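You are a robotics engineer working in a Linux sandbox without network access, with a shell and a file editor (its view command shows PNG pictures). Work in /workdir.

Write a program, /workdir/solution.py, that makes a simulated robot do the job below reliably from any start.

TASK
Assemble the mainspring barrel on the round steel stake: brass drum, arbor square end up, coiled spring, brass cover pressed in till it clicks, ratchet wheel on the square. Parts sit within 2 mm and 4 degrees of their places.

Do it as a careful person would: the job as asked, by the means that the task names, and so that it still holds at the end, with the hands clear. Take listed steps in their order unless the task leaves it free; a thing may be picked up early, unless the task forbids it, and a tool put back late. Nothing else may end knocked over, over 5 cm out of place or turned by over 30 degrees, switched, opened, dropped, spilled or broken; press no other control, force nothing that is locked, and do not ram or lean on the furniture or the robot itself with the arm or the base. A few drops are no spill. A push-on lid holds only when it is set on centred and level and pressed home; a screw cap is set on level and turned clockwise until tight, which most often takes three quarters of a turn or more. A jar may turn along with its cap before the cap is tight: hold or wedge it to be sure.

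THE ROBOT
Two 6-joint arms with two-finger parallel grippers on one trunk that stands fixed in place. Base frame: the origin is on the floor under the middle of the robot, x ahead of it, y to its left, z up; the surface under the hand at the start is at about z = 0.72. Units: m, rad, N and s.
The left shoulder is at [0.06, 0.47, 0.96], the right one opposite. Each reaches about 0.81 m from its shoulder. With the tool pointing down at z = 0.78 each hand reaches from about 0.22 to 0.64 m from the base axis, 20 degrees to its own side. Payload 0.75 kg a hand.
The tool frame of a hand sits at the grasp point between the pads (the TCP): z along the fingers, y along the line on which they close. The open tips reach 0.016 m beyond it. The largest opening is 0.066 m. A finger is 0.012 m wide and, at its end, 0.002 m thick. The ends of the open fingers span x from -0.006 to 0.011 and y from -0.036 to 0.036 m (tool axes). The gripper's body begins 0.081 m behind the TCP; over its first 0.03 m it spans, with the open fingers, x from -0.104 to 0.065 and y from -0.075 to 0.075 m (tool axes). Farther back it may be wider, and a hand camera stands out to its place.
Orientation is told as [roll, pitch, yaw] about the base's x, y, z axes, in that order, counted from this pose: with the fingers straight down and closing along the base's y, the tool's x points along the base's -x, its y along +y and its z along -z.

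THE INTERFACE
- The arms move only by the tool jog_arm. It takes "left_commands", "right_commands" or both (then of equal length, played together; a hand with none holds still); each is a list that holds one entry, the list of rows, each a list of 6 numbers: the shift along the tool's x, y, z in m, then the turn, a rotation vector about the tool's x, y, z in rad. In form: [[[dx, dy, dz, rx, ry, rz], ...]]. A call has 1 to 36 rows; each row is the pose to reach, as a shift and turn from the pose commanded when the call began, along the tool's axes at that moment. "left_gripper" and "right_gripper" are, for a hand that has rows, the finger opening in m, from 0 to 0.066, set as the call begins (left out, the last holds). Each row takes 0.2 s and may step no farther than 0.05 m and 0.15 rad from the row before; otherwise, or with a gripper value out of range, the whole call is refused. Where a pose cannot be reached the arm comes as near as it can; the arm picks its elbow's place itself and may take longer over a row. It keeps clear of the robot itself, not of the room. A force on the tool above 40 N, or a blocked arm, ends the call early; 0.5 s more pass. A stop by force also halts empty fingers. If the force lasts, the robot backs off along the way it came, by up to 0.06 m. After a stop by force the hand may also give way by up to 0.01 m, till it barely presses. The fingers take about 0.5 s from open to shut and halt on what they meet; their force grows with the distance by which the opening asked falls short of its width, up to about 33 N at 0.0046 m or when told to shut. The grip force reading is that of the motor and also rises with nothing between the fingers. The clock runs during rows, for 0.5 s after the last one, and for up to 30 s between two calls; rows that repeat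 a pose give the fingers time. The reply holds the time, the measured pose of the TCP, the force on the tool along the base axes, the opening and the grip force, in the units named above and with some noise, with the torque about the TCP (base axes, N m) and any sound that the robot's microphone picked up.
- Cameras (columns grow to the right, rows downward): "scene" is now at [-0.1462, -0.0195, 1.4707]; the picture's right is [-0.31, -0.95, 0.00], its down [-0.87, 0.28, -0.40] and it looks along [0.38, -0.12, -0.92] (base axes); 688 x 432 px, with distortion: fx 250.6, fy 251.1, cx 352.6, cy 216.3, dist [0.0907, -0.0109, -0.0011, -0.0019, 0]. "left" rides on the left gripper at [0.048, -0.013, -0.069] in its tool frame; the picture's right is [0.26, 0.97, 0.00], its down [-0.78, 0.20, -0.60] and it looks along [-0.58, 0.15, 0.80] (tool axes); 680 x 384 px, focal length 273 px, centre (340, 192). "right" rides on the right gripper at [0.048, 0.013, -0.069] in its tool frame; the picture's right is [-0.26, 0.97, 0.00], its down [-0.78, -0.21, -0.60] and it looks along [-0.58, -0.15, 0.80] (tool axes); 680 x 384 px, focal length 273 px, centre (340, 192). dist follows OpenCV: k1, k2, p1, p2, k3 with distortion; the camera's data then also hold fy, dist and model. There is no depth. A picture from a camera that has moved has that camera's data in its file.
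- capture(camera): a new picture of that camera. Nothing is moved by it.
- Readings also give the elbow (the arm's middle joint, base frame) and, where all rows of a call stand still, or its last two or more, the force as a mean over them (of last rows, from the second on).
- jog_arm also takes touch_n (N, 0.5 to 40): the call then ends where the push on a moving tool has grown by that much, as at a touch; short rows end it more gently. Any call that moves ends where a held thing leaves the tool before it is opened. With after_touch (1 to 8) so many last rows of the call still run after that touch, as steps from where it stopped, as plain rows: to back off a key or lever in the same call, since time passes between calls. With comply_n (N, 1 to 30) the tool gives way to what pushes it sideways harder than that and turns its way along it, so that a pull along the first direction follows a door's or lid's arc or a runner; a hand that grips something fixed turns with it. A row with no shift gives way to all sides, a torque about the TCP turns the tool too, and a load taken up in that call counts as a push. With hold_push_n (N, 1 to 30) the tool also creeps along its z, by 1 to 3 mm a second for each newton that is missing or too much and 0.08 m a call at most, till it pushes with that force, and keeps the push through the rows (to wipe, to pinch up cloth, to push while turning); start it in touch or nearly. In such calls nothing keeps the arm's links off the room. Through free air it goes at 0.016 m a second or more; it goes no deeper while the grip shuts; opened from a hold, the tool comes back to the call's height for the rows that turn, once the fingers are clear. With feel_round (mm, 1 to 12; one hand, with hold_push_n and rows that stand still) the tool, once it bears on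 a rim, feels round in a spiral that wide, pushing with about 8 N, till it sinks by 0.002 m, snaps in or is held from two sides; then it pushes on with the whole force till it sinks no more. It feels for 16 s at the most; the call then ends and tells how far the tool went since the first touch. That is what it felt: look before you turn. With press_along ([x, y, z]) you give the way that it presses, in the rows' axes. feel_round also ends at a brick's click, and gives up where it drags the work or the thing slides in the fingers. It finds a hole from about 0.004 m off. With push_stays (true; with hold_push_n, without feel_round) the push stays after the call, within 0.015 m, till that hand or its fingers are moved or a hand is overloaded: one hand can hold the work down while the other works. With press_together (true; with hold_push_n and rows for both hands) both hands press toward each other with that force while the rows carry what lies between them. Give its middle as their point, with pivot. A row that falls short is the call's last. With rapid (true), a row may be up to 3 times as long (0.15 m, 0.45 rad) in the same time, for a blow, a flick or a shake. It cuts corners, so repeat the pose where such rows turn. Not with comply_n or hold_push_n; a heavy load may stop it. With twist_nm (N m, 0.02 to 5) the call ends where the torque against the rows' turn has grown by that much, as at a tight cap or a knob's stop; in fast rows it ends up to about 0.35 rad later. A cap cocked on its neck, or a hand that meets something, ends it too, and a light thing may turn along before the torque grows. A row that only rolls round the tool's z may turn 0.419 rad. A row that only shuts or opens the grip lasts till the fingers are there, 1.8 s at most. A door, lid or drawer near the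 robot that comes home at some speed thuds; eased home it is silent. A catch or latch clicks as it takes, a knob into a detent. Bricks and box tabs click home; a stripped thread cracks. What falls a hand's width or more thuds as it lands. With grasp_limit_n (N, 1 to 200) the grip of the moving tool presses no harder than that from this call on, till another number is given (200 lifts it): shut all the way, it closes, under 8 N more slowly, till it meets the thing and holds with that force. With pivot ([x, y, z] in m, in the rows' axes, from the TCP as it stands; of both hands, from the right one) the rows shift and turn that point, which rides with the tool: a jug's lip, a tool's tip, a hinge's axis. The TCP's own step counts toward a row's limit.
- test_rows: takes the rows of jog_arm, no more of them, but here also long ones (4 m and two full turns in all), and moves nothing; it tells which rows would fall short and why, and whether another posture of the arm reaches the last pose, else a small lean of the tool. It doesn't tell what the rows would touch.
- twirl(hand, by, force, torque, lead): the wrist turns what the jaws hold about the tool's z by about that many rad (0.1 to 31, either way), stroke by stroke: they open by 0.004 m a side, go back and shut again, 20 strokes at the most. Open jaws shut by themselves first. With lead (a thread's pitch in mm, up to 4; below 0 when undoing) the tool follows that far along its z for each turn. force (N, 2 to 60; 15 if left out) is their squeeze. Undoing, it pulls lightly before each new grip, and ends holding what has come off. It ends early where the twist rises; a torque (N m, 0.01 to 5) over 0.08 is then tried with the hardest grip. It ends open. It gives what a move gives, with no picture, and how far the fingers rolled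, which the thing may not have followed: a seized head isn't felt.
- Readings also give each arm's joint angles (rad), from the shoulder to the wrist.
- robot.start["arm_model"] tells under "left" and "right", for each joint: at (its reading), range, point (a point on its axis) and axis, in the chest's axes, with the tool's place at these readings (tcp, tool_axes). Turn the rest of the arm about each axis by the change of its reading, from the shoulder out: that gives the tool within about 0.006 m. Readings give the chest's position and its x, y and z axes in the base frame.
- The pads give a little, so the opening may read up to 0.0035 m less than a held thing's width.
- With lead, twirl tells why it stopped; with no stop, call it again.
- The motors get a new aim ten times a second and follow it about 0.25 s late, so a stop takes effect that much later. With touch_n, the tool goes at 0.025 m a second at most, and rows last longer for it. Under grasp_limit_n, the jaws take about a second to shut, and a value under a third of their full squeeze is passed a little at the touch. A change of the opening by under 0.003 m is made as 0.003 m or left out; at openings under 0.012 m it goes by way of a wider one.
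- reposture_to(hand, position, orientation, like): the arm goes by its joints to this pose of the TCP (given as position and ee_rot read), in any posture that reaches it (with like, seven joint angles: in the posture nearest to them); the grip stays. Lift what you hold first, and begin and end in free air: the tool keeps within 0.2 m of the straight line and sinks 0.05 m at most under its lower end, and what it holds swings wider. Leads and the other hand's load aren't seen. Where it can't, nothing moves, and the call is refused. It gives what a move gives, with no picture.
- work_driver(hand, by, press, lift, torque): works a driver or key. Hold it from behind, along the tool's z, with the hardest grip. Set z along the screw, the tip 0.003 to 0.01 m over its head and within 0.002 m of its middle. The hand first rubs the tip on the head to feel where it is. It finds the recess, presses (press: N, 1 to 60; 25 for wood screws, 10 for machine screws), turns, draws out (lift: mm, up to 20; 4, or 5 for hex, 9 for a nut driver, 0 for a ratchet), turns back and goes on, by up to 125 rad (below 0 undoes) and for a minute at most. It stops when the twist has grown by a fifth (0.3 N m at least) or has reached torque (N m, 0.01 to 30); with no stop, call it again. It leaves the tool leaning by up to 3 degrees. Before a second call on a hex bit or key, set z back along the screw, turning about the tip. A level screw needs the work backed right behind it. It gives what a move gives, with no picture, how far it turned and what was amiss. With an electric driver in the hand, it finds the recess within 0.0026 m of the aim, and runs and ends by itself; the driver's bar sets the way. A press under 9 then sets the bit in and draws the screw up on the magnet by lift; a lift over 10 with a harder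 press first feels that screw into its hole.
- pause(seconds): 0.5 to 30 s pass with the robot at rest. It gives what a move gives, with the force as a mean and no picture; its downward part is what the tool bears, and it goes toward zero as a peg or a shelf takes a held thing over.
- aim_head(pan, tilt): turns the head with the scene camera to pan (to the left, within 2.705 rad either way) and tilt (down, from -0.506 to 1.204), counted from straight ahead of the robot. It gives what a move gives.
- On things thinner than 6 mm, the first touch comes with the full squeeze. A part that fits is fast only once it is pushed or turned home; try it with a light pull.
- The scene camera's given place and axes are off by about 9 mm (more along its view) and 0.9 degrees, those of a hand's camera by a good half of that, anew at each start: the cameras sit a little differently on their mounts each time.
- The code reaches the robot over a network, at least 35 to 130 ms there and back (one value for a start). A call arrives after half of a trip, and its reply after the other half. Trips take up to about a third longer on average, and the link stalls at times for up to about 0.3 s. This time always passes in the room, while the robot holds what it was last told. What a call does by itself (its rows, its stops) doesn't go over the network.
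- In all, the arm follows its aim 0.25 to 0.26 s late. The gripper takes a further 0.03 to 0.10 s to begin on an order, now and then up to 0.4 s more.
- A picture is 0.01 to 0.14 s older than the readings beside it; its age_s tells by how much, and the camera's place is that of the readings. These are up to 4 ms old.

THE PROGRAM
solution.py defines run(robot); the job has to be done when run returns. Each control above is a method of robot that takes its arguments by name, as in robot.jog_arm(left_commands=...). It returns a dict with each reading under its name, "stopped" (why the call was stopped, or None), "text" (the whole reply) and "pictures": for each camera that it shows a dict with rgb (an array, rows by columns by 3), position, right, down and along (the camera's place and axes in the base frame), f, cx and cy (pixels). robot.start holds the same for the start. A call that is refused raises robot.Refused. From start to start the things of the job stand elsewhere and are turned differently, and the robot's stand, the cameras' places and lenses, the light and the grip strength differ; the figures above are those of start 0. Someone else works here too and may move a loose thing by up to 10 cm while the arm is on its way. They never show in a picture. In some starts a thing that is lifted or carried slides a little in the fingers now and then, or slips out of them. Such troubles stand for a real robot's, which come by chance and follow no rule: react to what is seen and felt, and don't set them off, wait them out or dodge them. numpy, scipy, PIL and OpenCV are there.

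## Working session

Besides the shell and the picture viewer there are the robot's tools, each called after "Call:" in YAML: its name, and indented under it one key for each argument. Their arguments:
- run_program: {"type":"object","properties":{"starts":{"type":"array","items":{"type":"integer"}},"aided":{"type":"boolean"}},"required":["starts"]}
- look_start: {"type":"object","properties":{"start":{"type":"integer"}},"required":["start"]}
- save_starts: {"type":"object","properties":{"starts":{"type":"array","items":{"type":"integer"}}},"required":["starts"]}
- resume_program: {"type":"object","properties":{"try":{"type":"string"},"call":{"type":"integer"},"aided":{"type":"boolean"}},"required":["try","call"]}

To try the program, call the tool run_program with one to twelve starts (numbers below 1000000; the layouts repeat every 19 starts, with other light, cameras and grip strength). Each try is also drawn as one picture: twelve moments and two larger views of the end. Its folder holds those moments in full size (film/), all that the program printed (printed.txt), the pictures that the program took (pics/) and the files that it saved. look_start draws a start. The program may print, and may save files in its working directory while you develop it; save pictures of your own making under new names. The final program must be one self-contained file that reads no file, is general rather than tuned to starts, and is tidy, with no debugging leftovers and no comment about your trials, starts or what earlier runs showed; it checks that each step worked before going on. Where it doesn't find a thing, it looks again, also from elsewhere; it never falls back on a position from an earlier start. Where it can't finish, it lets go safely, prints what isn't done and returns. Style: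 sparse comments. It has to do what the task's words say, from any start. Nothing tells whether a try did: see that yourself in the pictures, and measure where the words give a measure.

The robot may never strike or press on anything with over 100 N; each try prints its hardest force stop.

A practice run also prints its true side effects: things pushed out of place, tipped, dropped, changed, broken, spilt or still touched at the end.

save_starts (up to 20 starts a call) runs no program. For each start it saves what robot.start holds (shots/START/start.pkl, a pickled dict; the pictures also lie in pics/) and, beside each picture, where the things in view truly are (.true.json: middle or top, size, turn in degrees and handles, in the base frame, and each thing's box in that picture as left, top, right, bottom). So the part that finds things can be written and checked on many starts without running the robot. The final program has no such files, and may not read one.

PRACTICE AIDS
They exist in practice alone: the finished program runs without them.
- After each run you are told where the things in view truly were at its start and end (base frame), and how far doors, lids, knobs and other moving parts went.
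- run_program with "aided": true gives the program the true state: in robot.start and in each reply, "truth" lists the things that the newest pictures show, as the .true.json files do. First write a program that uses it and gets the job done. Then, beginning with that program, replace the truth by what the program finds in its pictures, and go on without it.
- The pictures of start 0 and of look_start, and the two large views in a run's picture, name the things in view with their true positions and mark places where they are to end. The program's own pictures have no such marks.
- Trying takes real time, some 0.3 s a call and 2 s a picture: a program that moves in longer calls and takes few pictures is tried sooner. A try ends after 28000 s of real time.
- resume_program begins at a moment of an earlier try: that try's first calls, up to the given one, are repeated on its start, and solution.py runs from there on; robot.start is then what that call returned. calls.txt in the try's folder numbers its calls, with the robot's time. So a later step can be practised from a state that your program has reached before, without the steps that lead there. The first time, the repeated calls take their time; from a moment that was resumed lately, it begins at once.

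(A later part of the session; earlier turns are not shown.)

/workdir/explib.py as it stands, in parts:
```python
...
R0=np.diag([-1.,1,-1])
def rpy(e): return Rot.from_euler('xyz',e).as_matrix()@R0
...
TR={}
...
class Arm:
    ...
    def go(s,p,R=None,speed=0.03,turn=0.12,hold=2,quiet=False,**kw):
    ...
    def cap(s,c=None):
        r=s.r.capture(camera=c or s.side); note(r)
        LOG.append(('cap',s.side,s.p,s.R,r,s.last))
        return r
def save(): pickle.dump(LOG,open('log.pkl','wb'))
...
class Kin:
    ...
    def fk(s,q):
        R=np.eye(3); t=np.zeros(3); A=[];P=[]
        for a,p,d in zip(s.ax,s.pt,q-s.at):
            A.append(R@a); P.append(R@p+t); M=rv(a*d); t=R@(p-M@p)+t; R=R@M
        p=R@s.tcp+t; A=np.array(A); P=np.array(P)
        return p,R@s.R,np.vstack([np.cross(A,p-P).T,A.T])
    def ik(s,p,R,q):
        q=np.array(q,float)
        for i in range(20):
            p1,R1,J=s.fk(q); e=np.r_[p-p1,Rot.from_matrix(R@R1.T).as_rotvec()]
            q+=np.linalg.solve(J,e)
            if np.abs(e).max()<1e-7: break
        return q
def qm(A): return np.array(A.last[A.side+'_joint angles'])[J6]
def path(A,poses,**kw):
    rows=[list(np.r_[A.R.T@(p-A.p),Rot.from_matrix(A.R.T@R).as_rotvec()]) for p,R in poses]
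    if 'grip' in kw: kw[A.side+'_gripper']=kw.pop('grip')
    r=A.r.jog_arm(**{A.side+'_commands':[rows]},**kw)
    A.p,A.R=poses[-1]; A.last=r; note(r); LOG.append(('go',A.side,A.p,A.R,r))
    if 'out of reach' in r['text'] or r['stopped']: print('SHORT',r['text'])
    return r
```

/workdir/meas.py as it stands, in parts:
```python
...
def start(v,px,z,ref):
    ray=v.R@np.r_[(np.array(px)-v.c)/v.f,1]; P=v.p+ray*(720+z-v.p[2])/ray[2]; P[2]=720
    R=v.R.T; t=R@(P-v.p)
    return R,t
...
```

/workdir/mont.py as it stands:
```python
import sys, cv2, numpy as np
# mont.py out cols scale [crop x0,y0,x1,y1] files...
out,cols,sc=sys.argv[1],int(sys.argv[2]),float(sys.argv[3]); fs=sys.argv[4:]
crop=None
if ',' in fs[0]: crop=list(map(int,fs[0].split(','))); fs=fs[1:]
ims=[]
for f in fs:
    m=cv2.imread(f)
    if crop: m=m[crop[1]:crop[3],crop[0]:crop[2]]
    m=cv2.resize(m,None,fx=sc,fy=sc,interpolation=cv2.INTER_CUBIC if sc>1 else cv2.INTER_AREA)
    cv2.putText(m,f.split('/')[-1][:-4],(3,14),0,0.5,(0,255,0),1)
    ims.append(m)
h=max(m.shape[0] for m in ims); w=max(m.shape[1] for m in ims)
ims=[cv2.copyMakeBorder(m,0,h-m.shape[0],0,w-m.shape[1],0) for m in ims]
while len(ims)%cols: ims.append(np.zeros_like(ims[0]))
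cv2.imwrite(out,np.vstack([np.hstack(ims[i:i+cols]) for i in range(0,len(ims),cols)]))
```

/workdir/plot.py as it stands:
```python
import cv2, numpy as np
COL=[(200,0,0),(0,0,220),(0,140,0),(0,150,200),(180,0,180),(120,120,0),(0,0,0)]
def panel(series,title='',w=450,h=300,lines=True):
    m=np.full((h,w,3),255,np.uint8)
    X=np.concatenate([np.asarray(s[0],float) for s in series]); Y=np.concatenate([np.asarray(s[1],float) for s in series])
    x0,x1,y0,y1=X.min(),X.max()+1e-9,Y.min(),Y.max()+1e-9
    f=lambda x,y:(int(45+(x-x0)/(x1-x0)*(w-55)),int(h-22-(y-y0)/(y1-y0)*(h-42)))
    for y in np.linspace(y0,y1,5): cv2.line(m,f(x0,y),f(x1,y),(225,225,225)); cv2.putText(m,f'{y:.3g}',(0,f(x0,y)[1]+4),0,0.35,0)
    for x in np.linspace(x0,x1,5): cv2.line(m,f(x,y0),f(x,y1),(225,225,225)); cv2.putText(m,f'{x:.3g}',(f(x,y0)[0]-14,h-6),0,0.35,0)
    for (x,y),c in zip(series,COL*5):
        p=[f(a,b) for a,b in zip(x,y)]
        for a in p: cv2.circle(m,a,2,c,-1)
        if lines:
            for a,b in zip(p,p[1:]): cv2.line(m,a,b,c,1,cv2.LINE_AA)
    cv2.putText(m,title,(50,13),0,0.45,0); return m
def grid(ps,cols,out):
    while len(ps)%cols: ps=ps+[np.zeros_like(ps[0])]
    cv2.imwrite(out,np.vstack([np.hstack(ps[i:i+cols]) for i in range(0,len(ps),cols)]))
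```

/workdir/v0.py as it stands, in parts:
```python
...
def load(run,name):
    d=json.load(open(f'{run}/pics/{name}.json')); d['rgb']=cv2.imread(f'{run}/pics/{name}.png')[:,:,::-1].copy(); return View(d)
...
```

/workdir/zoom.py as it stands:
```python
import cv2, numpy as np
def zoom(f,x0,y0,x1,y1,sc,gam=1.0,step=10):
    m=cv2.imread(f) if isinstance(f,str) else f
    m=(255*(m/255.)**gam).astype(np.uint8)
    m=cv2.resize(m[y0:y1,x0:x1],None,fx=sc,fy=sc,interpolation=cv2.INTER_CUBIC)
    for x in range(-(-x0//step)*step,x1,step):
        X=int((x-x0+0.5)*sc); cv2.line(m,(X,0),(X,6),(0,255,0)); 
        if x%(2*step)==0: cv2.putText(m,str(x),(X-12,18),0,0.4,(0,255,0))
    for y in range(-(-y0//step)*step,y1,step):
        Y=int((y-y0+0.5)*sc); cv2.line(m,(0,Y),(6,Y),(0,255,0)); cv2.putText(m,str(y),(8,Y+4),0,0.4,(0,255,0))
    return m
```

View /workdir/tmp/a.png

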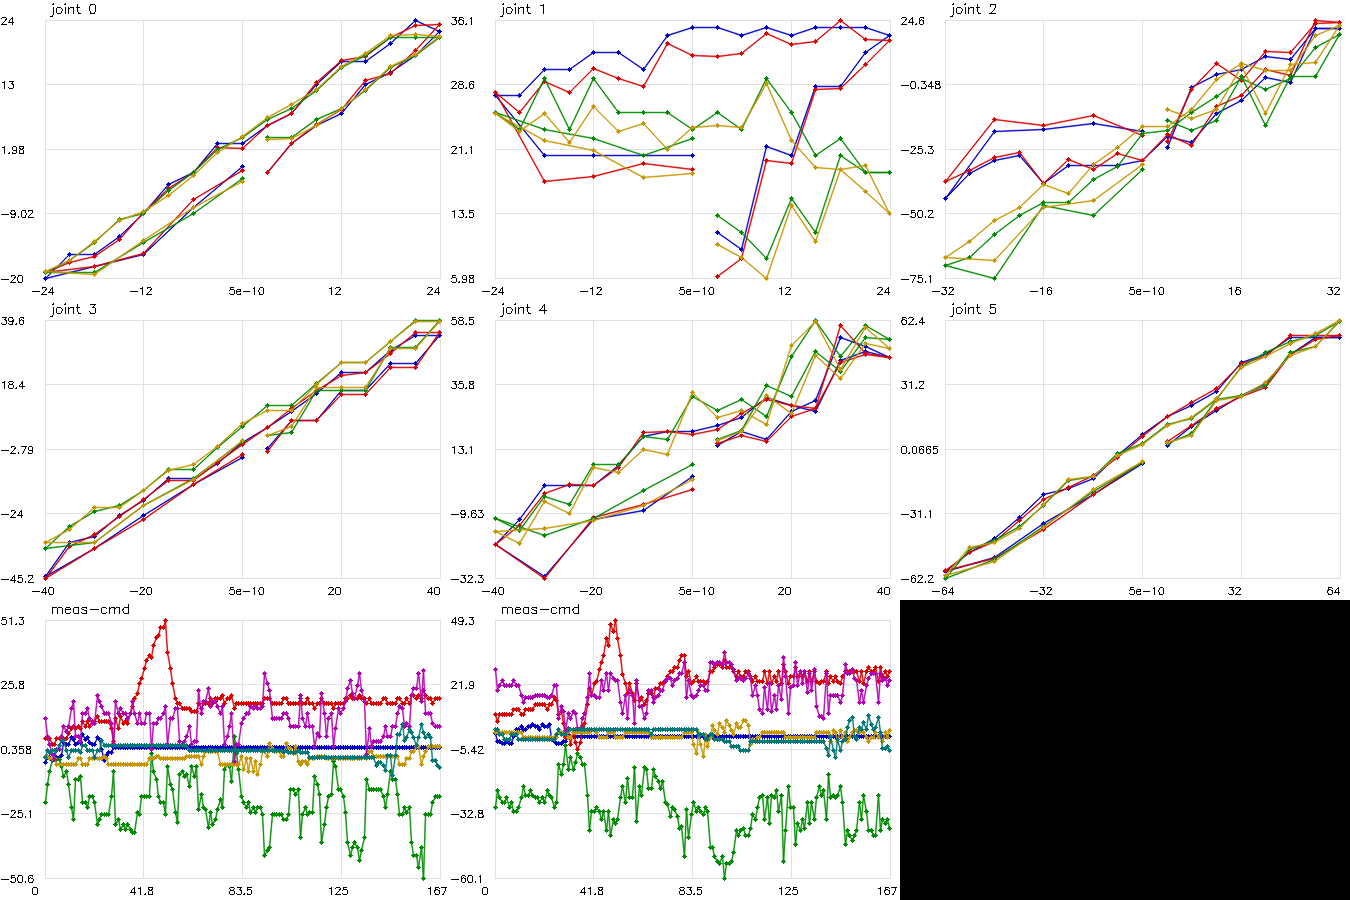

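```bash
cd /workdir; python3 -c "
from plot import *
from explib import *
ps=[]
for s in (0,5):
    L=[e for e in pickle.load(open(f'runs/005_start{s}/log.pkl','rb')) if e[0]=='go' and e[1]=='left'][1:]
    E=np.array([1000*(np.array(e[4]['left_position'])-e[2]) for e in L])
    W=np.array([1000*Rot.from_matrix(rpy(e[4]['left_ee_rot'])@e[3].T).as_rotvec() for e in L])
    F=np.array([e[4]['left_contact_force'] for e in L])
    n=np.arange(len(L))
    ps+=[panel([(n,E[:,k]) for k in range(3)],'pos err',w=680),panel([(n,W[:,k]) for k in range(3)],'rot err',w=680)]
    if s==0:
        for e in L[114:135]: print(e[4]['time_s'],e[2].round(4),e[4]['left_position'],e[4]['left_joint angles'],e[4]['left_contact_force'])
grid(ps,2,'tmp/a.png')
"
```

```text
96.0 [0.4188 0.0016 0.8   ] [0.4195, 0.0013, 0.7961] [0.918, 1.124, 0.0, 0.579, -0.003, 1.452, 0.913] [-2.4, 2.7, 0.2]
96.8 [0.4182 0.0024 0.8   ] [0.4183, 0.0032, 0.7933] [0.918, 1.122, 0.0, 0.593, -0.003, 1.449, 0.913] [6.8, -8.6, 0.0]
97.6 [0.4176 0.0032 0.8   ] [0.4169, 0.0041, 0.7932] [0.918, 1.124, 0.0, 0.59, -0.002, 1.459, 0.913] [-6.2, 7.4, -2.2]
98.3 [0.417  0.004  0.8001] [0.4169, 0.004, 0.7942] [0.918, 1.124, 0.0, 0.586, -0.002, 1.463, 0.913] [-2.9, 2.6, -0.6]
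99.1 [0.4164 0.0048 0.8001] [0.4168, 0.0041, 0.7991] [0.918, 1.126, 0.0, 0.567, -0.002, 1.485, 0.913] [-8.1, 10.7, 0.7]
99.8 [0.4157 0.0055 0.8001] [0.4165, 0.0048, 0.7977] [0.918, 1.124, 0.0, 0.574, -0.002, 1.482, 0.913] [5.1, -6.6, 0.8]
100.6 [0.4151 0.0063 0.8002] [0.4162, 0.0059, 0.7958] [0.918, 1.124, 0.0, 0.581, -0.003, 1.478, 0.913] [3.8, -3.9, -0.3]
101.5 [0.4157 0.0055 0.8001] [0.4155, 0.0062, 0.7954] [0.918, 1.124, 0.0, 0.585, -0.003, 1.48, 0.913] [5.2, -6.7, 0.1]
102.2 [0.4164 0.0048 0.8001] [0.4156, 0.0064, 0.7944] [0.918, 1.124, 0.0, 0.586, -0.003, 1.477, 0.913] [-6.2, 7.1, -1.0]
103.0 [0.417  0.004  0.8001] [0.416, 0.0057, 0.7917] [0.918, 1.122, 0.0, 0.599, -0.003, 1.459, 0.913] [7.8, -9.6, -0.1]
103.7 [0.4176 0.0032 0.8   ] [0.4161, 0.0056, 0.7917] [0.918, 1.124, 0.0, 0.597, -0.003, 1.461, 0.913] [-1.6, 2.5, -1.3]
104.5 [0.4182 0.0024 0.8   ] [0.4169, 0.0047, 0.794] [0.918, 1.124, 0.0, 0.588, -0.003, 1.464, 0.913] [-7.1, 8.2, -0.1]
105.2 [0.4188 0.0016 0.8   ] [0.4175, 0.0036, 0.794] [0.918, 1.124, 0.0, 0.588, -0.003, 1.457, 0.913] [-1.2, 0.3, 0.6]
106.0 [0.4194 0.0008 0.8   ] [0.4189, 0.0021, 0.795] [0.918, 1.124, 0.0, 0.585, -0.003, 1.454, 0.913] [0.5, 0.0, 0.8]
106.8 [0.42 0.   0.8 ] [0.4192, 0.0013, 0.7955] [0.918, 1.126, 0.0, 0.579, -0.003, 1.452, 0.913] [-7.1, 10.2, -0.4]
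107.7 [ 0.4206 -0.0008  0.8   ] [0.421, -0.0007, 0.7994] [0.918, 1.126, 0.0, 0.567, -0.003, 1.452, 0.913] [-3.2, 3.9, 1.2]
108.5 [ 0.4212 -0.0016  0.8   ] [0.4222, -0.0023, 0.8] [0.918, 1.127, 0.0, 0.562, -0.003, 1.45, 0.913] [-7.8, 11.4, 0.3]
109.2 [ 0.4218 -0.0024  0.8   ] [0.4229, -0.0032, 0.7992] [0.918, 1.126, 0.0, 0.565, -0.003, 1.44, 0.913] [-1.3, 1.0, 0.5]
110.0 [ 0.4224 -0.0032  0.8   ] [0.4234, -0.0044, 0.7993] [0.918, 1.126, 0.0, 0.567, -0.003, 1.433, 0.913] [3.8, -4.2, 0.7]
110.7 [ 0.423  -0.004   0.8001] [0.4234, -0.0045, 0.7992] [0.918, 1.126, 0.0, 0.565, -0.003, 1.433, 0.913] [-2.2, 4.2, -0.5]
111.5 [ 0.4236 -0.0048  0.8001] [0.4243, -0.0055, 0.8009] [0.918, 1.127, 0.0, 0.56, -0.003, 1.433, 0.913] [0.1, 0.2, 1.2]
```

View /workdir/tmp/a.png

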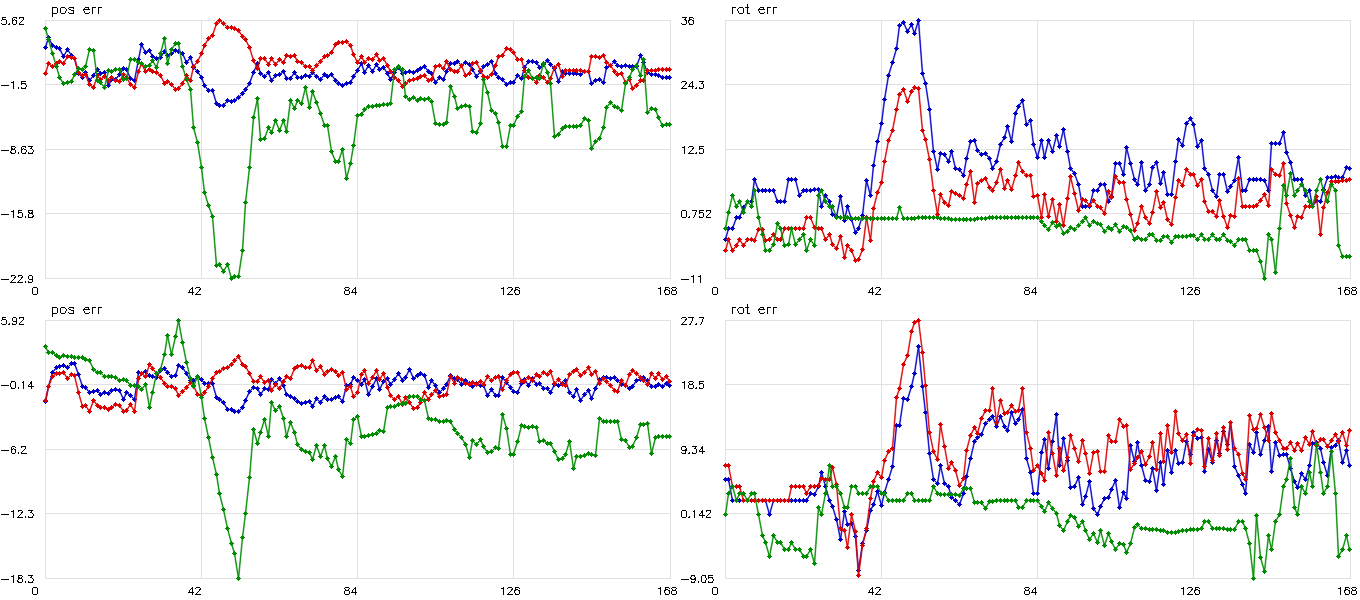

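```bash
cd /workdir; cat > solution.py <<'EOF'
import sys; sys.path.insert(0,'/workdir')
from explib import *
def run(robot):
    L=Arm(robot,'left'); Rr=Arm(robot,'right')
    Rr.go([0.35,-0.35,1.0],R0)
    K=Kin(robot.start,'left')
    c=np.array(TR['round steel stake']['centre']); d=c[:2]-[0.06,0.47]; yaw=np.arctan2(d[1],d[0]); out=[]
    u=np.r_[d/np.linalg.norm(d),0]; v=np.cross([0,0,1],u)
    for lean in (0.0,0.2,0.45):
        R=rpy([0,-lean,yaw]); p=np.array([c[0],c[1],0.80])
        L.go(p+[0,0,0.03],R); L.go(p,R); L.cap()
        def rec(tag):
            out.append((lean,tag,L.p.copy(),L.pm,K.ik(L.p,L.R,qm(L)),qm(L),L.last['left_contact_force'],L.last['time_s']))
        for i in range(6):
            L.last=robot.pause(seconds=0.5); rec('pause')
        for i in range(6):
            path(L,[(p,R)]); rec('same')
        for i in range(3):
            path(L,[(p,R)]*6); rec('same6')
        L.cap()
        for ax,tag in ((u,'rad'),(v,'tan'),(np.array([0,0,1.]),'z')):
            for k in [1,2,3,4,5,6,5,4,3,2,1,0,-1,-2,-3,-4,-2,0]:
                path(L,[(p+ax*k*(0.001 if tag!='z' else 0.003),R)]); rec(tag)
                if k in (6,-4): L.cap()
    pickle.dump((robot.start,out,u,v),open('out.pkl','wb'))
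    save()
EOF
```

```text
(no output)
```

Call:
run_program:
  starts: [0]
  aided: true

```text
start 0: the program ran to its end; ended at 186 s after 238 calls; force stops 0; side effects: none; picture: runs/006_start0/film.png
truly, at the start (base frame, m): toothed barrel drum middle [0.315, 0.176, 0.731], turned 76.0 degrees; barrel arbor middle [0.405, 0.2, 0.758], turned -85.0 degrees; coiled mainspring middle [0.44, 0.11, 0.727], turned 66.0 degrees; ratchet wheel middle [0.32, -0.096, 0.726], turned 10.0 degrees; barrel cover middle [0.33, -0.326, 0.725], turned 128.0 degrees; arbor block middle [0.405, 0.2, 0.731], turned -85.0 degrees; round steel stake middle [0.42, 0.0, 0.735], turned -90.0 degrees; solder reel middle [0.545, 0.105, 0.732], turned 90.0 degrees; socket switch middle [0.578, -0.016, 0.751], turned to -12.0 degrees (shut -12.0, open 12.0); steel parts tray middle [0.56, 0.225, 0.729], turned 92.0 degrees; soldering iron rest middle [0.67, 0.13, 0.736], turned 90.0 degrees; lighter button middle [0.687, -0.162, 0.725], slid to -0.0 (shut 0.0, open 0.004)
truly, at the end (base frame, m): toothed barrel drum middle [0.315, 0.176, 0.731], turned 76.0 degrees; barrel arbor middle [0.405, 0.2, 0.758], turned -85.0 degrees; coiled mainspring middle [0.44, 0.11, 0.727], turned 66.0 degrees; ratchet wheel middle [0.32, -0.096, 0.726], turned 10.0 degrees; barrel cover middle [0.33, -0.326, 0.725], turned 128.0 degrees; round steel stake middle [0.42, 0.0, 0.735], turned -90.0 degrees; socket switch middle [0.578, -0.016, 0.751], turned to -12.0 degrees (shut -12.0, open 12.0); solder reel middle [0.545, 0.105, 0.732], turned 90.0 degrees; arbor block middle [0.405, 0.2, 0.731], turned -85.0 degrees; steel parts tray middle [0.56, 0.225,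 0.729], turned 92.0 degrees; soldering iron rest middle [0.67, 0.13, 0.736], turned 90.0 degrees; lighter button middle [0.687, -0.162, 0.725], slid to -0.0 (shut 0.0, open 0.004); orange lighter middle [0.723, -0.164, 0.725], turned -174.0 degrees; time setting knob middle [0.785, -0.21, 0.725], turned 59.0 degrees; large plain gear middle [0.739, -0.302, 0.721], turned 90.0 degrees
truly, parts that move: socket switch turns from -12 (shut) to 12 (open) degrees: -12 at the start, -12 to -12 on the way, -12 at the end; lighter button slides from 0 (shut) to 4 (open) mm: -0 at the start, -0 to -0 on the way, -0 at the end
go [ 0.35 -0.35  1.  ] -> [0.352, -0.3478, 0.9967] [0.002, 0.014, 0.0] [6.0, 2.5, 0.6] 0.066 None 2.6
go [0.42 0.   0.83] -> [0.4217, 0.0022, 0.8306] [0.002, -0.002, -0.913] [-9.3, 12.7, -0.6] 0.066 None 5.5
go [0.42 0.   0.8 ] -> [0.4236, 0.0001, 0.8059] [0.001, -0.011, -0.915] [2.3, -3.1, 2.7] 0.066 None 6.9
go [0.42 0.   0.83] -> [0.4187, 0.0037, 0.8122] [0.007, -0.164, -0.92] [7.0, -10.5, -2.2] 0.066 None 66.3
go [0.42 0.   0.8 ] -> [0.4217, -0.0005, 0.8064] [0.007, -0.206, -0.92] [-0.3, -0.3, 1.6] 0.066 None 67.7
go [0.42 0.   0.83] -> [0.4179, 0.0023, 0.8121] [0.003, -0.419, -0.921] [5.9, -7.9, -2.3] 0.066 None 126.6
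go [0.42 0.   0.8 ] -> [0.4222, -0.0033, 0.8088] [0.004, -0.463, -0.921] [1.6, -1.7, 2.5] 0.066 None 127.9
```

```bash
cd /workdir; python3 -c "
from plot import *
from explib import *
st,out,u,v=pickle.load(open('runs/006_start0/out.pkl','rb'))
ps=[]
B=np.array([u,v,[0,0,1]])
for lean in (0,0.2,0.45):
    o=[x for x in out if x[0]==lean]; n=np.arange(len(o)); p0=o[0][2]
    M=np.array([1000*B@(x[3]-p0) for x in o]); C=np.array([1000*B@(x[2]-p0) for x in o])
    ps.append(panel([(n,M[:,k]) for k in range(3)]+[(n,C.sum(1))],f'lean {lean} rad tan z cmd'))
    E=np.array([1000*(x[5]-x[4]) for x in o])
    ps.append(panel([(n,E[:,k]) for k in range(6)],'q-qc'))
    F=np.array([B@x[6] for x in o])
    ps.append(panel([(n,F[:,k]) for k in range(3)],'F'))
    print(o[0][4].round(2))
grid(ps,3,'tmp/a.png')
"
```

```text
[ 0.92  1.11  0.6  -0.    1.43 -0.  ]
[ 0.92  0.9   1.03 -0.    1.01 -0.  ]
[ 0.92  0.76  1.36 -0.    0.57 -0.  ]
```

View /workdir/tmp/a.png

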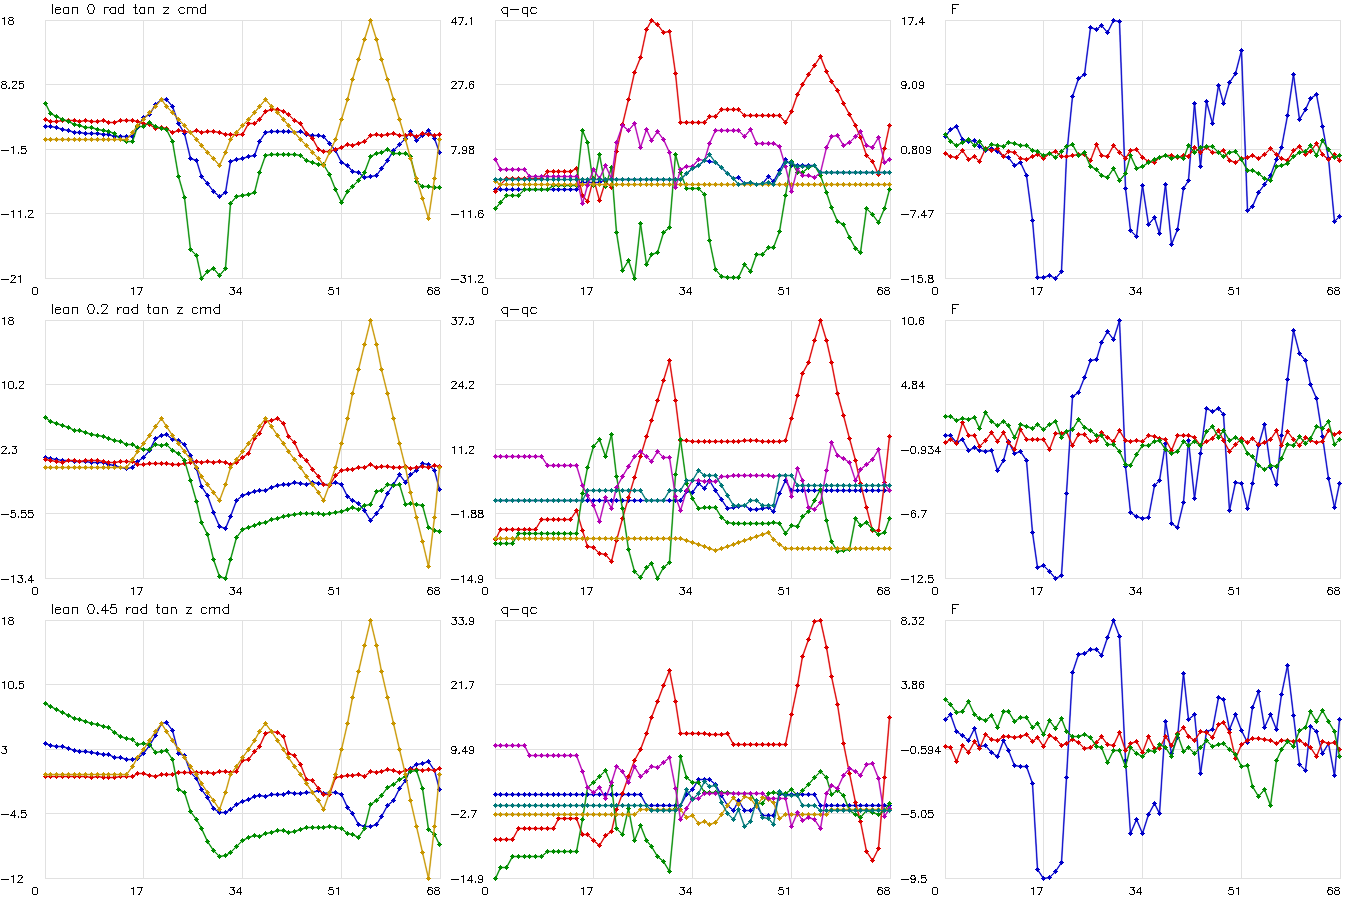

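```bash
cd /workdir; cat > solution.py <<'EOF'
import sys; sys.path.insert(0,'/workdir')
from explib import *
def extra(r): return [l for l in r['text'].split('\n') if not l.startswith(('time_s','left_','right_','chest','head','left joints','right joints'))]
def run(robot):
    L=Arm(robot,'left'); Rr=Arm(robot,'right')
    Rr.go([0.35,-0.35,1.0],R0)
    K=Kin(robot.start,'left')
    c=np.array(TR['round steel stake']['centre']); d=c[:2]-[0.06,0.47]; yaw=np.arctan2(d[1],d[0]); out=[]
    u=np.r_[d/np.linalg.norm(d),0]; v=np.cross([0,0,1],u)
    lean=0.3
    R=rpy([0,-lean,yaw]); p=np.array([c[0],c[1],0.80])
    r=robot.reposture_to(hand='left',position=list(p+[0,0,0.05]),orientation=[0,-lean,yaw]); print(r['time_s'],r['left_position'],r['left_ee_rot'],extra(r))
    L.p=p+[0,0,0.05]; L.R=R; L.last=r
    r=robot.test_rows(left_commands=[[[0,0,0.01,0,0,0],[-0.4,0,0,0,0,0]]]); print(r)
    r=robot.test_rows(left_commands=[[[0,0,0.01,0,0,0],[0.01,0,0,0,0,0]]]); print(r)
    L.go(p,R); L.cap()
    def rec(tag):
        out.append((tag,L.p.copy(),L.pm,K.ik(L.p,L.R,qm(L)),K.ik(L.pm,L.Rm,qm(L)),L.last['left_contact_force'],L.last['left_wrist_torque'],L.last['time_s']))
    q0=K.ik(p,R,qm(L)); q0[1]=qm(L)[1]-0.012;q0[2]=qm(L)[2]
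    for j,st in ((0,0.0006),(3,0.0015),(4,0.0015),(2,0.002)):
        for k in list(range(0,15))+list(range(15,-8,-1))+[-4,0]:
            q=q0.copy(); q[j]+=k*st
            path(L,[K.fk(q)[:2]]); rec(j)
    # touch on the table
    L.go([0.36,0.07,0.80],R); L.go([0.36,0.07,0.765],R,grip=0.02)
    r=robot.jog_arm(left_commands=[[list(np.r_[R.T@[0,0,-0.004*(i+1)],0,0,0]) for i in range(14)]],touch_n=4); print(r['time_s'],r['left_position'],r['left_ee_rot'],r['left_contact_force'],r['stopped'],extra(r))
    r=robot.pause(seconds=1); print(r['time_s'],r['left_position'],r['left_ee_rot'],r['left_mean force'])
    robot.capture(camera='left')
    r=robot.jog_arm(left_commands=[[list(np.r_[R.T@[0,0,0.02*(i+1)],0,0,0]) for i in range(3)]]); print(r['time_s'],r['left_position'],r['left_ee_rot'],r['left_contact_force'],r['stopped'],extra(r))
    pickle.dump((robot.start,out,u,v),open('out.pkl','wb'))
    save()
EOF
```

```text
(no output)
```

Call:
run_program:
  starts: [0]
  aided: true

```text
start 0: the program ran to its end; ended at 135 s after 172 calls; force stops 0; side effects: none; picture: runs/007_start0/film.png
truly, at the start (base frame, m): toothed barrel drum middle [0.315, 0.176, 0.731], turned 76.0 degrees; barrel arbor middle [0.405, 0.2, 0.758], turned -85.0 degrees; coiled mainspring middle [0.44, 0.11, 0.727], turned 66.0 degrees; ratchet wheel middle [0.32, -0.096, 0.726], turned 10.0 degrees; barrel cover middle [0.33, -0.326, 0.725], turned 128.0 degrees; arbor block middle [0.405, 0.2, 0.731], turned -85.0 degrees; round steel stake middle [0.42, 0.0, 0.735], turned -90.0 degrees; solder reel middle [0.545, 0.105, 0.732], turned 90.0 degrees; socket switch middle [0.578, -0.016, 0.751], turned to -12.0 degrees (shut -12.0, open 12.0); steel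 parts tray middle [0.56, 0.225, 0.729], turned 92.0 degrees; soldering iron rest middle [0.67, 0.13, 0.736], turned 90.0 degrees; lighter button middle [0.687, -0.162, 0.725], slid to -0.0 (shut 0.0, open 0.004)
truly, at the end (base frame, m): toothed barrel drum middle [0.315, 0.176, 0.731], turned 76.0 degrees; barrel arbor middle [0.405, 0.2, 0.758], turned -85.0 degrees; coiled mainspring middle [0.44, 0.11, 0.727], turned 66.0 degrees; ratchet wheel middle [0.32, -0.096, 0.726], turned 10.0 degrees; barrel cover middle [0.33, -0.326, 0.725], turned 128.0 degrees; round steel stake middle [0.42, 0.0, 0.735], turned -90.0 degrees; arbor block middle [0.405, 0.2, 0.731], turned -85.0 degrees; solder reel middle [0.545, 0.105, 0.732], turned 90.0 degrees; socket switch middle [0.578, -0.016, 0.751], turned to -12.0 degrees (shut -12.0, open 12.0); steel parts tray middle [0.56, 0.225, 0.729], turned 92.0 degrees; soldering iron rest middle [0.67, 0.13, 0.736], turned 90.0 degrees; orange lighter middle [0.723, -0.164, 0.725], turned -174.0 degrees
truly, parts that move: socket switch turns from -12 (shut) to 12 (open) degrees: -12 at the start, -12 to -12 on the way, -12 at the end; lighter button slides from 0 (shut) to 4 (open) mm: -0 at the start, -0 to -0 on the way, -0 at the end
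heel', 'centre': [0.32, -0.096, 0.726], 'size': [0.033, 0.033, 0.011], 'yaw': 10.0, 'tilt': 0, 'foot_top_z': [0.72, 0.731]}, {'name': 'barrel cover', 'centre': [0.33, -0.326, 0.725], 'size': [0.047, 0.047, 0.011], 'yaw': 128.0, 'tilt': 0, 'foot_top_z': [0.72, 0.731]}, {'name': 'round steel stake', 'centre': [0.42, 0.0, 0.735], 'size': [0.08, 0.08, 0.03], 'yaw': -90.0, 'tilt': 0, 'foot_top_z': [0.72, 0.75]}, {'name': 'socket switch', 'centre': [0.578, -0.016, 0.751], 'moves': 'turns', 'axis': [-1.0, 0.0, 0.0], 'pivot': [0.578, -0.015, 0.749], 'now': -12.0, 'shut_open': [-12.0, 12.0]}, {'name': 'solder reel', 'centre': [0.545, 0.105, 0.732], 'size': [0.052, 0.052, 0.024], 'yaw': 90.0, 'tilt': 0, 'foot_top_z': [0.72, 0.744]}, {'name': 'arbor block', 'centre': [0.405, 0.2, 0.731], 'size': [0.06, 0.06, 0.022], 'yaw': -85.0, 'tilt': 0, 'foot_top_z': [0.72, 0.742]}, {'name': 'steel parts tray', 'centre': [0.56, 0.225, 0.729], 'size': [0.13, 0.09, 0.018], 'yaw': 92.0, 'tilt': 0, 'foot_top_z': [0.72, 0.738]}, {'name': 'soldering iron rest', 'centre': [0.67, 0.13, 0.736], 'size': [0.11, 0.06, 0.032], 'yaw': 90.0, 'tilt': 0, 'foot_top_z': [0.72, 0.752]}, {'name': 'lighter button', 'centre': [0.687, -0.162, 0.725], 'moves': 'slides', 'axis': [0.99, 0.11, 0.0], 'now': -0.0, 'shut_open': [0.0, 0.004]}, {'name': 'orange lighter', 'centre': [0.723, -0.164, 0.725], 'size': [0.078, 0.023, 0.011], 'yaw': -174.0, 'tilt': 0, 'foot_top_z': [0.72, 0.731]}, {'name': 'movement cover', 'centre': [0.706, -0.357, 0.722], 'size': [0.059, 0.038, 0.004], 'yaw': 19.0, 'tilt': 0, 'foot_top_z': [0.72, 0.724]}], 'pictures': {}}
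go [0.42 0.   0.8 ] -> [0.4204, 0.002, 0.796] [0.002, -0.283, -0.918] [-0.7, -0.5, 2.1] 0.066 None 5.4
go [0.36 0.07 0.8 ] -> [0.3559, 0.0768, 0.7783] [-0.002, -0.255, -0.913] [5.1, -5.7, -3.5] 0.066 None 128.8
go [0.36  0.07  0.765] -> [0.3592, 0.0707, 0.7628] [-0.003, -0.291, -0.913] [1.1, -1.3, 2.3] 0.0197 None 130.1
132.4 [0.3583, 0.0718, 0.7363] [-0.007, -0.292, -0.911] [-0.8, 2.5, 3.8] stopped in row 9 (left hand): the force on the tool changed by as much as was asked; the commanded pose now lies on the row's line, as far along as the tool got ["stopped in row 9 (left hand): the force on the tool changed by as much as was asked; the commanded pose now lies on the row's line, as far along as the tool got"]
134.0 [0.3582, 0.0718, 0.7364] [-0.007, -0.292, -0.911] [-0.63, 0.96, 1.35]
135.2 [0.3554, 0.0752, 0.7818] [-0.007, -0.267, -0.913] [1.6, -0.9, -4.4] None []
```

```bash
cd /workdir; python3 -c "
from plot import *
from explib import *
st,out,u,v=pickle.load(open('runs/007_start0/out.pkl','rb'))
K=Kin(st,'left')
ps=[]
B=np.array([u,v,[0,0,1]])
for j in (0,3,4,2):
    o=[x for x in out if x[0]==j]; n=np.arange(len(o)); 
    M=np.array([1000*B@(x[2]-o[0][2]) for x in o]); C=np.array([1000*B@(x[1]-o[0][1]) for x in o])
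    ps.append(panel([(n,M[:,k]) for k in range(3)]+[(n,C[:,k]) for k in range(3)],f'j {j} rad tan z, cmd',h=250))
    E=np.array([1000*(x[4]-o[0][3]) for x in o])
    ps.append(panel([(n,E[:,k]) for k in range(6)]+[(n,[1000*(x[3][j]-o[0][3][j]) for x in o])],'q',h=250))
    F=np.array([K.fk(x[4])[2].T@np.r_[x[5],x[6]] for x in o])
    ps.append(panel([(n,F[:,k]) for k in range(6)],'tau',h=250))
grid(ps,3,'tmp/a.png')
"
```

```text
(no output)
```

View /workdir/tmp/a.png

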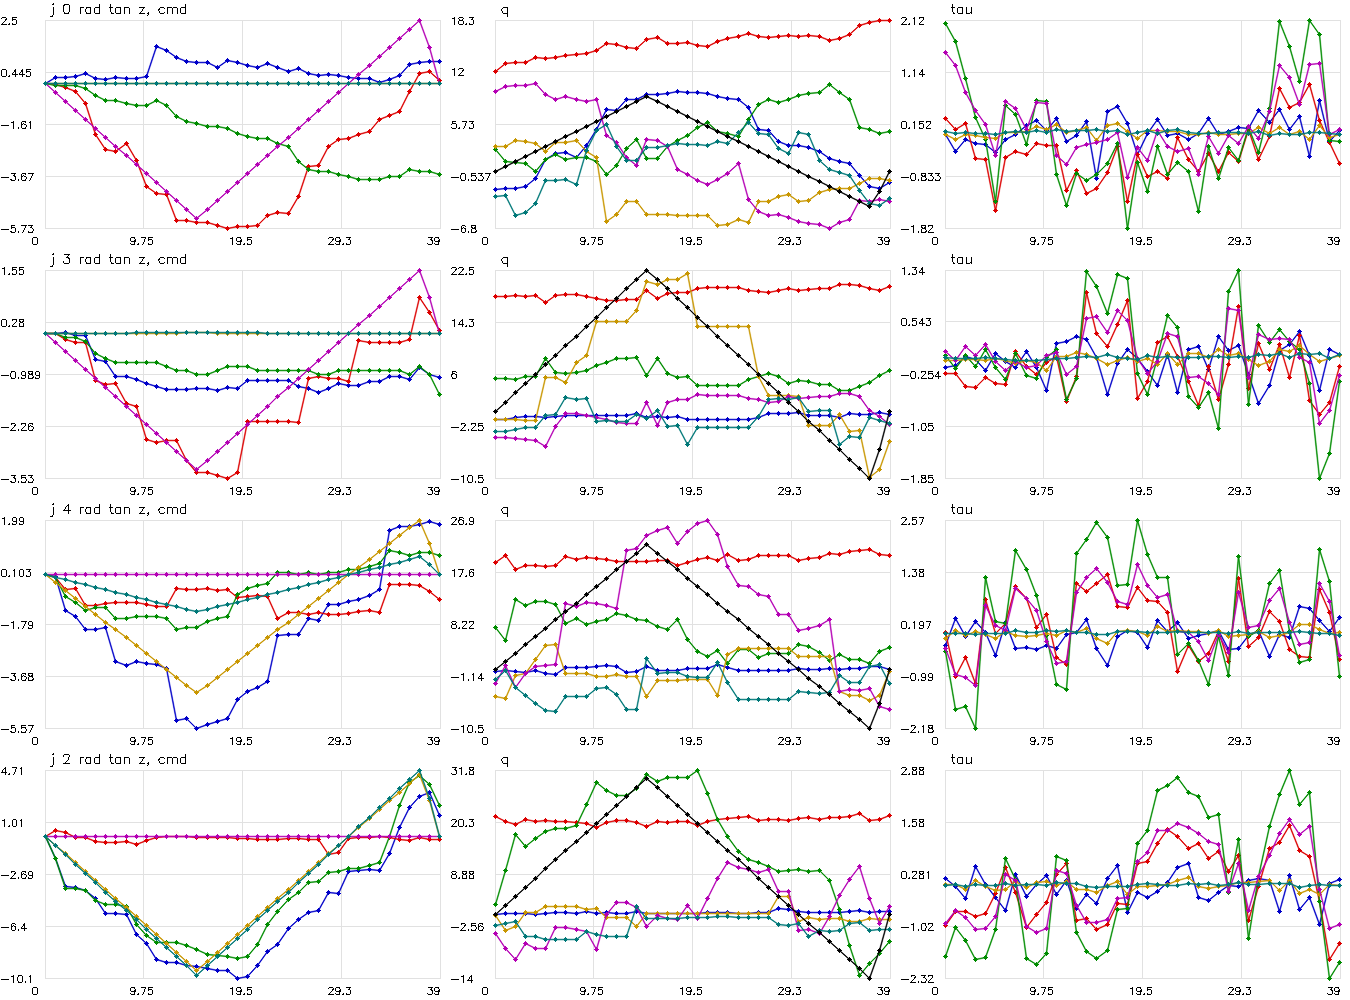

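```bash
cd /workdir
cat > src/a_base.py <<'EOF'
"""Assembles the mainspring barrel on the stake. Lengths are in mm, angles in rad."""
import cv2
import numpy as np

UP = np.array([0.0, 0.0, 1.0])
TOOL_DOWN = np.diag([-1.0, 1.0, -1.0])


class Trouble(Exception):
    """A step did not work."""


def unit(v):
    return v / np.linalg.norm(v, axis=-1, keepdims=True)


def rot(w):
    return cv2.Rodrigues(np.asarray(w, float))[0]


def rotvec(R):
    w = np.array([R[2, 1] - R[1, 2], R[0, 2] - R[2, 0], R[1, 0] - R[0, 1]]) / 2
    s, c = np.linalg.norm(w), (np.trace(R) - 1) / 2
    if s < 1e-4 and c < 0:
        return cv2.Rodrigues(np.ascontiguousarray(R))[0].ravel()
    return w * np.arctan2(s, c) / max(s, 1e-12)


def proper(R):
    u, _, v = np.linalg.svd(R)
    return u @ v


def pose(R=None, p=(0, 0, 0)):
    T = np.eye(4)
    T[:3, :3] = np.eye(3) if R is None else R
    T[:3, 3] = p
    return T


def inv(T):
    return pose(T[:3, :3].T, -T[:3, :3].T @ T[:3, 3])


def apply(T, P):
    return np.asarray(P, float) @ T[:3, :3].T + T[:3, 3]


def lifted(z):
    return pose(p=(0, 0, z))


def spun(angle):
    return pose(rot(UP * angle))


def shifted(T, d):
    return pose(T[:3, :3], T[:3, 3] + d)


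def swing(a, b):
    """The smallest turn that takes direction a to direction b."""
    w = np.cross(a, b)
    s = np.linalg.norm(w)
    return rot(w * np.arctan2(s, a @ b) / max(s, 1e-12))


def angle_between(a, b):
    return np.arctan2(np.linalg.norm(np.cross(a, b)), a @ b)


def wrap(a, period=2 * np.pi):
    return (a + period / 2) % period - period / 2


def from_rpy(e):
    return rot([0, 0, e[2]]) @ rot([0, e[1], 0]) @ rot([e[0], 0, 0]) @ TOOL_DOWN


def to_rpy(R):
    M = R @ TOOL_DOWN
    return [np.arctan2(M[2, 1], M[2, 2]), -np.arcsin(np.clip(M[2, 0], -1, 1)), np.arctan2(M[1, 0], M[0, 0])]


def leaning(yaw, lean):
    """Tool axes with the fingers leaning from straight down toward the heading yaw."""
    return from_rpy([0, -lean, yaw])
EOF
cat > src/c_kin.py <<'EOF'
class Chain:
    """Kinematics of one arm from the robot's own model."""

    JOINTS = [0, 1, 3, 4, 5, 6]

    def __init__(self, start, side):
        model = start["arm_model"][side]
        chest = pose(proper(np.array(start["chest axes"]).T), 1000 * np.array(start["chest position"]))
        self.at = np.array(model["at"])[self.JOINTS]
        self.range = np.array(model["range"])[self.JOINTS]
        self.point = apply(chest, 1000 * np.array(model["point"])[self.JOINTS])
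        self.axis = unit(np.array(model["axis"])[self.JOINTS]) @ chest[:3, :3].T
        self.tool = chest @ pose(proper(np.array(model["tool_axes"]).T), 1000 * np.array(model["tcp"]))
        self.shoulder, elbow, wrist = self.point[[1, 2, 4]]
        self.links = np.linalg.norm(elbow - self.shoulder), np.linalg.norm(wrist - elbow)
        self.wrist_in_tool = apply(inv(self.tool), wrist)

    def forward(self, q):
        """The tool's pose and its Jacobian."""
        R, t, axes, points = np.eye(3), np.zeros(3), [], []
        for a, p, d in zip(self.axis, self.point, q - self.at):
            axes.append(R @ a)
            points.append(R @ p + t)
            M = rot(a * d)
            R, t = R @ M, R @ (p - M @ p) + t
        T = pose(R, t) @ self.tool
        axes = np.array(axes)
        return T, np.vstack([np.cross(axes, T[:3, 3] - points).T, axes.T])

    def polish(self, T, q):
        q = np.array(q, float)
        for _ in range(8):
            now, J = self.forward(q)
            e = np.r_[T[:3, 3] - now[:3, 3], 200 * rotvec(T[:3, :3] @ now[:3, :3].T)]
            if np.abs(e).max() < 1e-3:
                break
            J[3:] *= 200
            q += np.clip(np.linalg.solve(J.T @ J + 0.01 * np.eye(6), J.T @ e), -0.2, 0.2)
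        return q

    def inverse(self, T):
        """Joints for a pose, elbow up and wrist bent down; None where there are none."""
        def turn(axis, a, b):
            a, b = a - axis * (a @ axis), b - axis * (b @ axis)
            return np.arctan2(np.cross(a, b) @ axis, a @ b)

        (upper, fore), ax = self.links, self.axis
        want = apply(T, self.wrist_in_tool) - self.shoulder
        span = np.linalg.norm(want)
        if not 120 < span < upper + fore - 1:
            return None
        elbow, wrist = self.point[2] - self.shoulder, self.point[4] - self.shoulder
        bend = np.arccos((span ** 2 - upper ** 2 - fore ** 2) / (2 * upper * fore))
        now = turn(ax[2], elbow, wrist - elbow)
        d2 = np.sign(now) * bend - now
        d0 = turn(ax[0], wrist, want)
        d1 = turn(ax[1], elbow + rot(ax[2] * d2) @ (wrist - elbow), rot(-ax[0] * d0) @ want)
        M = (rot(ax[0] * d0) @ rot(ax[1] * d1) @ rot(ax[2] * d2)).T @ T[:3, :3] @ self.tool[:3, :3].T
        now = turn(ax[4], ax[3], ax[5])
        d4 = np.sign(now) * angle_between(ax[3], M @ ax[5]) - now
        d3 = turn(ax[3], rot(ax[4] * d4) @ ax[5], M @ ax[5])
        d5 = turn(ax[5], ax[4], (rot(ax[3] * d3) @ rot(ax[4] * d4)).T @ M @ ax[4])
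        q = self.polish(T, wrap(self.at + [d0, d1, d2, d3, d4, d5]))
        inside = (q > self.range[:, 0] + 0.03) & (q < self.range[:, 1] - 0.03)
        return q if inside.all() else None
EOF
cat > build.py <<'EOF'
import glob,sys
def source(skip=()):
    return '\n\n\n'.join(open(f).read().strip('\n') for f in sorted(glob.glob('/workdir/src/*.py')) if not any(s in f for s in skip))+'\n'
if __name__=='__main__':
    open('/workdir/lib.py','w').write(source())
    if 'final' in sys.argv: open('/workdir/solution.py','w').write(source())
EOF
python3 build.py; python3 -c "
from lib import *
import pickle,time
st=pickle.load(open('shots/2/start.pkl','rb'))
rng=np.random.default_rng(0)
for side in ('left','right'):
    K=Chain(st,side); bad=0; t=time.time()
    for i in range(300):
        q=np.array([rng.uniform(-.5,1.3),rng.uniform(-.3,1.1),rng.uniform(.6,2.2),rng.uniform(-1.2,1.2),rng.uniform(.2,1.8),rng.uniform(-2.9,2.9)])
        T=K.forward(q)[0]; q2=K.inverse(T)
        if q2 is None or np.abs(q2-q).max()>1e-3: bad+=1
    print(side,bad,time.time()-t,K.links,K.wrist_in_tool)
st=pickle.load(open('shots/0/start.pkl','rb'));K=Chain(st,'left')
L=[e for e in pickle.load(open('runs/004_start0/log.pkl','rb')) if e[0]=='go' and e[1]=='left']
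E=[]
for e in L:
    r=e[4];T=K.forward(np.array(r['left_joint angles'])[K.JOINTS])[0]
    E.append(np.r_[T[:3,3]-1000*np.array(r['left_position']),1000*rotvec(T[:3,:3]@from_rpy(r['left_ee_rot']).T)])
print(np.mean(E,0).round(2),np.std(E,0).round(2))
E=[]
for e in pickle.load(open('runs/004_start0/log.pkl','rb')):
    if e[0]=='cap' and e[1]=='left' and 'left' in e[4]['pictures']:
        p=e[4]['pictures']['left']; r=e[5]; C=pose(proper(np.c_[p['right'],p['down'],p['along']]),1000*p['position'])
        X=inv(pose(from_rpy(r['left_ee_rot']),1000*np.array(r['left_position'])))@C; E.append(np.r_[X[:3,3],1000*rotvec(X[:3,:3])])
print(np.mean(E,0).round(2),np.std(E,0).round(2))
"; grep -v "^go" runs/007_start0/printed.txt | cut -c1-420 | head -4
```

```text
left 0 0.1588578224182129 (np.float64(305.8389118473972), np.float64(300.01248307362147)) [-1.23462768e-01  6.04972872e-02 -1.99713673e+02]
right 0 0.16011285781860352 (np.float64(305.90478910929136), np.float64(299.98818310060153)) [-1.03506406e-01 -2.07906224e-02 -1.99715920e+02]
[ 0.04 -0.1  -0.13  0.16 -0.13 -0.14] [0.33 0.29 0.28 0.89 0.78 0.95]
[  48.12  -13.11  -69.31 -543.81 -417.25 1264.34] [0.27 0.25 0.2  0.89 0.63 0.73]
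4.0 [0.4172, 0.0066, 0.8412] [0.002, -0.269, -0.914] []
{'stopped': None, 'text': 'left hand would fall short: row 2 (row 2: joint 2 at its end (1 is at the shoulder); short by 0.332 m and 0.0 rad; no clear posture reaches the last pose from here)', 'left hand would fall short': 'row 2 (row 2: joint 2 at its end (1 is at the shoulder); short by 0.332 m and 0.0 rad; no clear posture reaches the last pose from here)', 'truth': [{'name': 'toothed barrel drum', 'centre': [0.3
{'stopped': None, 'text': 'every row is in reach', 'every row is in reach': '', 'truth': [{'name': 'toothed barrel drum', 'centre': [0.315, 0.176, 0.731], 'size': [0.06, 0.06, 0.023], 'yaw': 76.0, 'tilt': 0, 'foot_top_z': [0.72, 0.743]}, {'name': 'barrel arbor', 'centre': [0.405, 0.2, 0.758], 'size': [0.014, 0.014, 0.057], 'yaw': -85.0, 'tilt': 0, 'foot_top_z': [0.73, 0.787]}, {'name': 'coiled mainspring', 'centre': 
132.4 [0.3583, 0.0718, 0.7363] [-0.007, -0.292, -0.911] [-0.8, 2.5, 3.8] stopped in row 9 (left hand): the force on the tool changed by as much as was asked; the commanded pose now lies on the row's line, as far along as the tool got ["stopped in row 9 (left hand): the force on the tool changed by as much as was asked; the commanded pose now lies on the row's line, as far along as the tool got"]
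```

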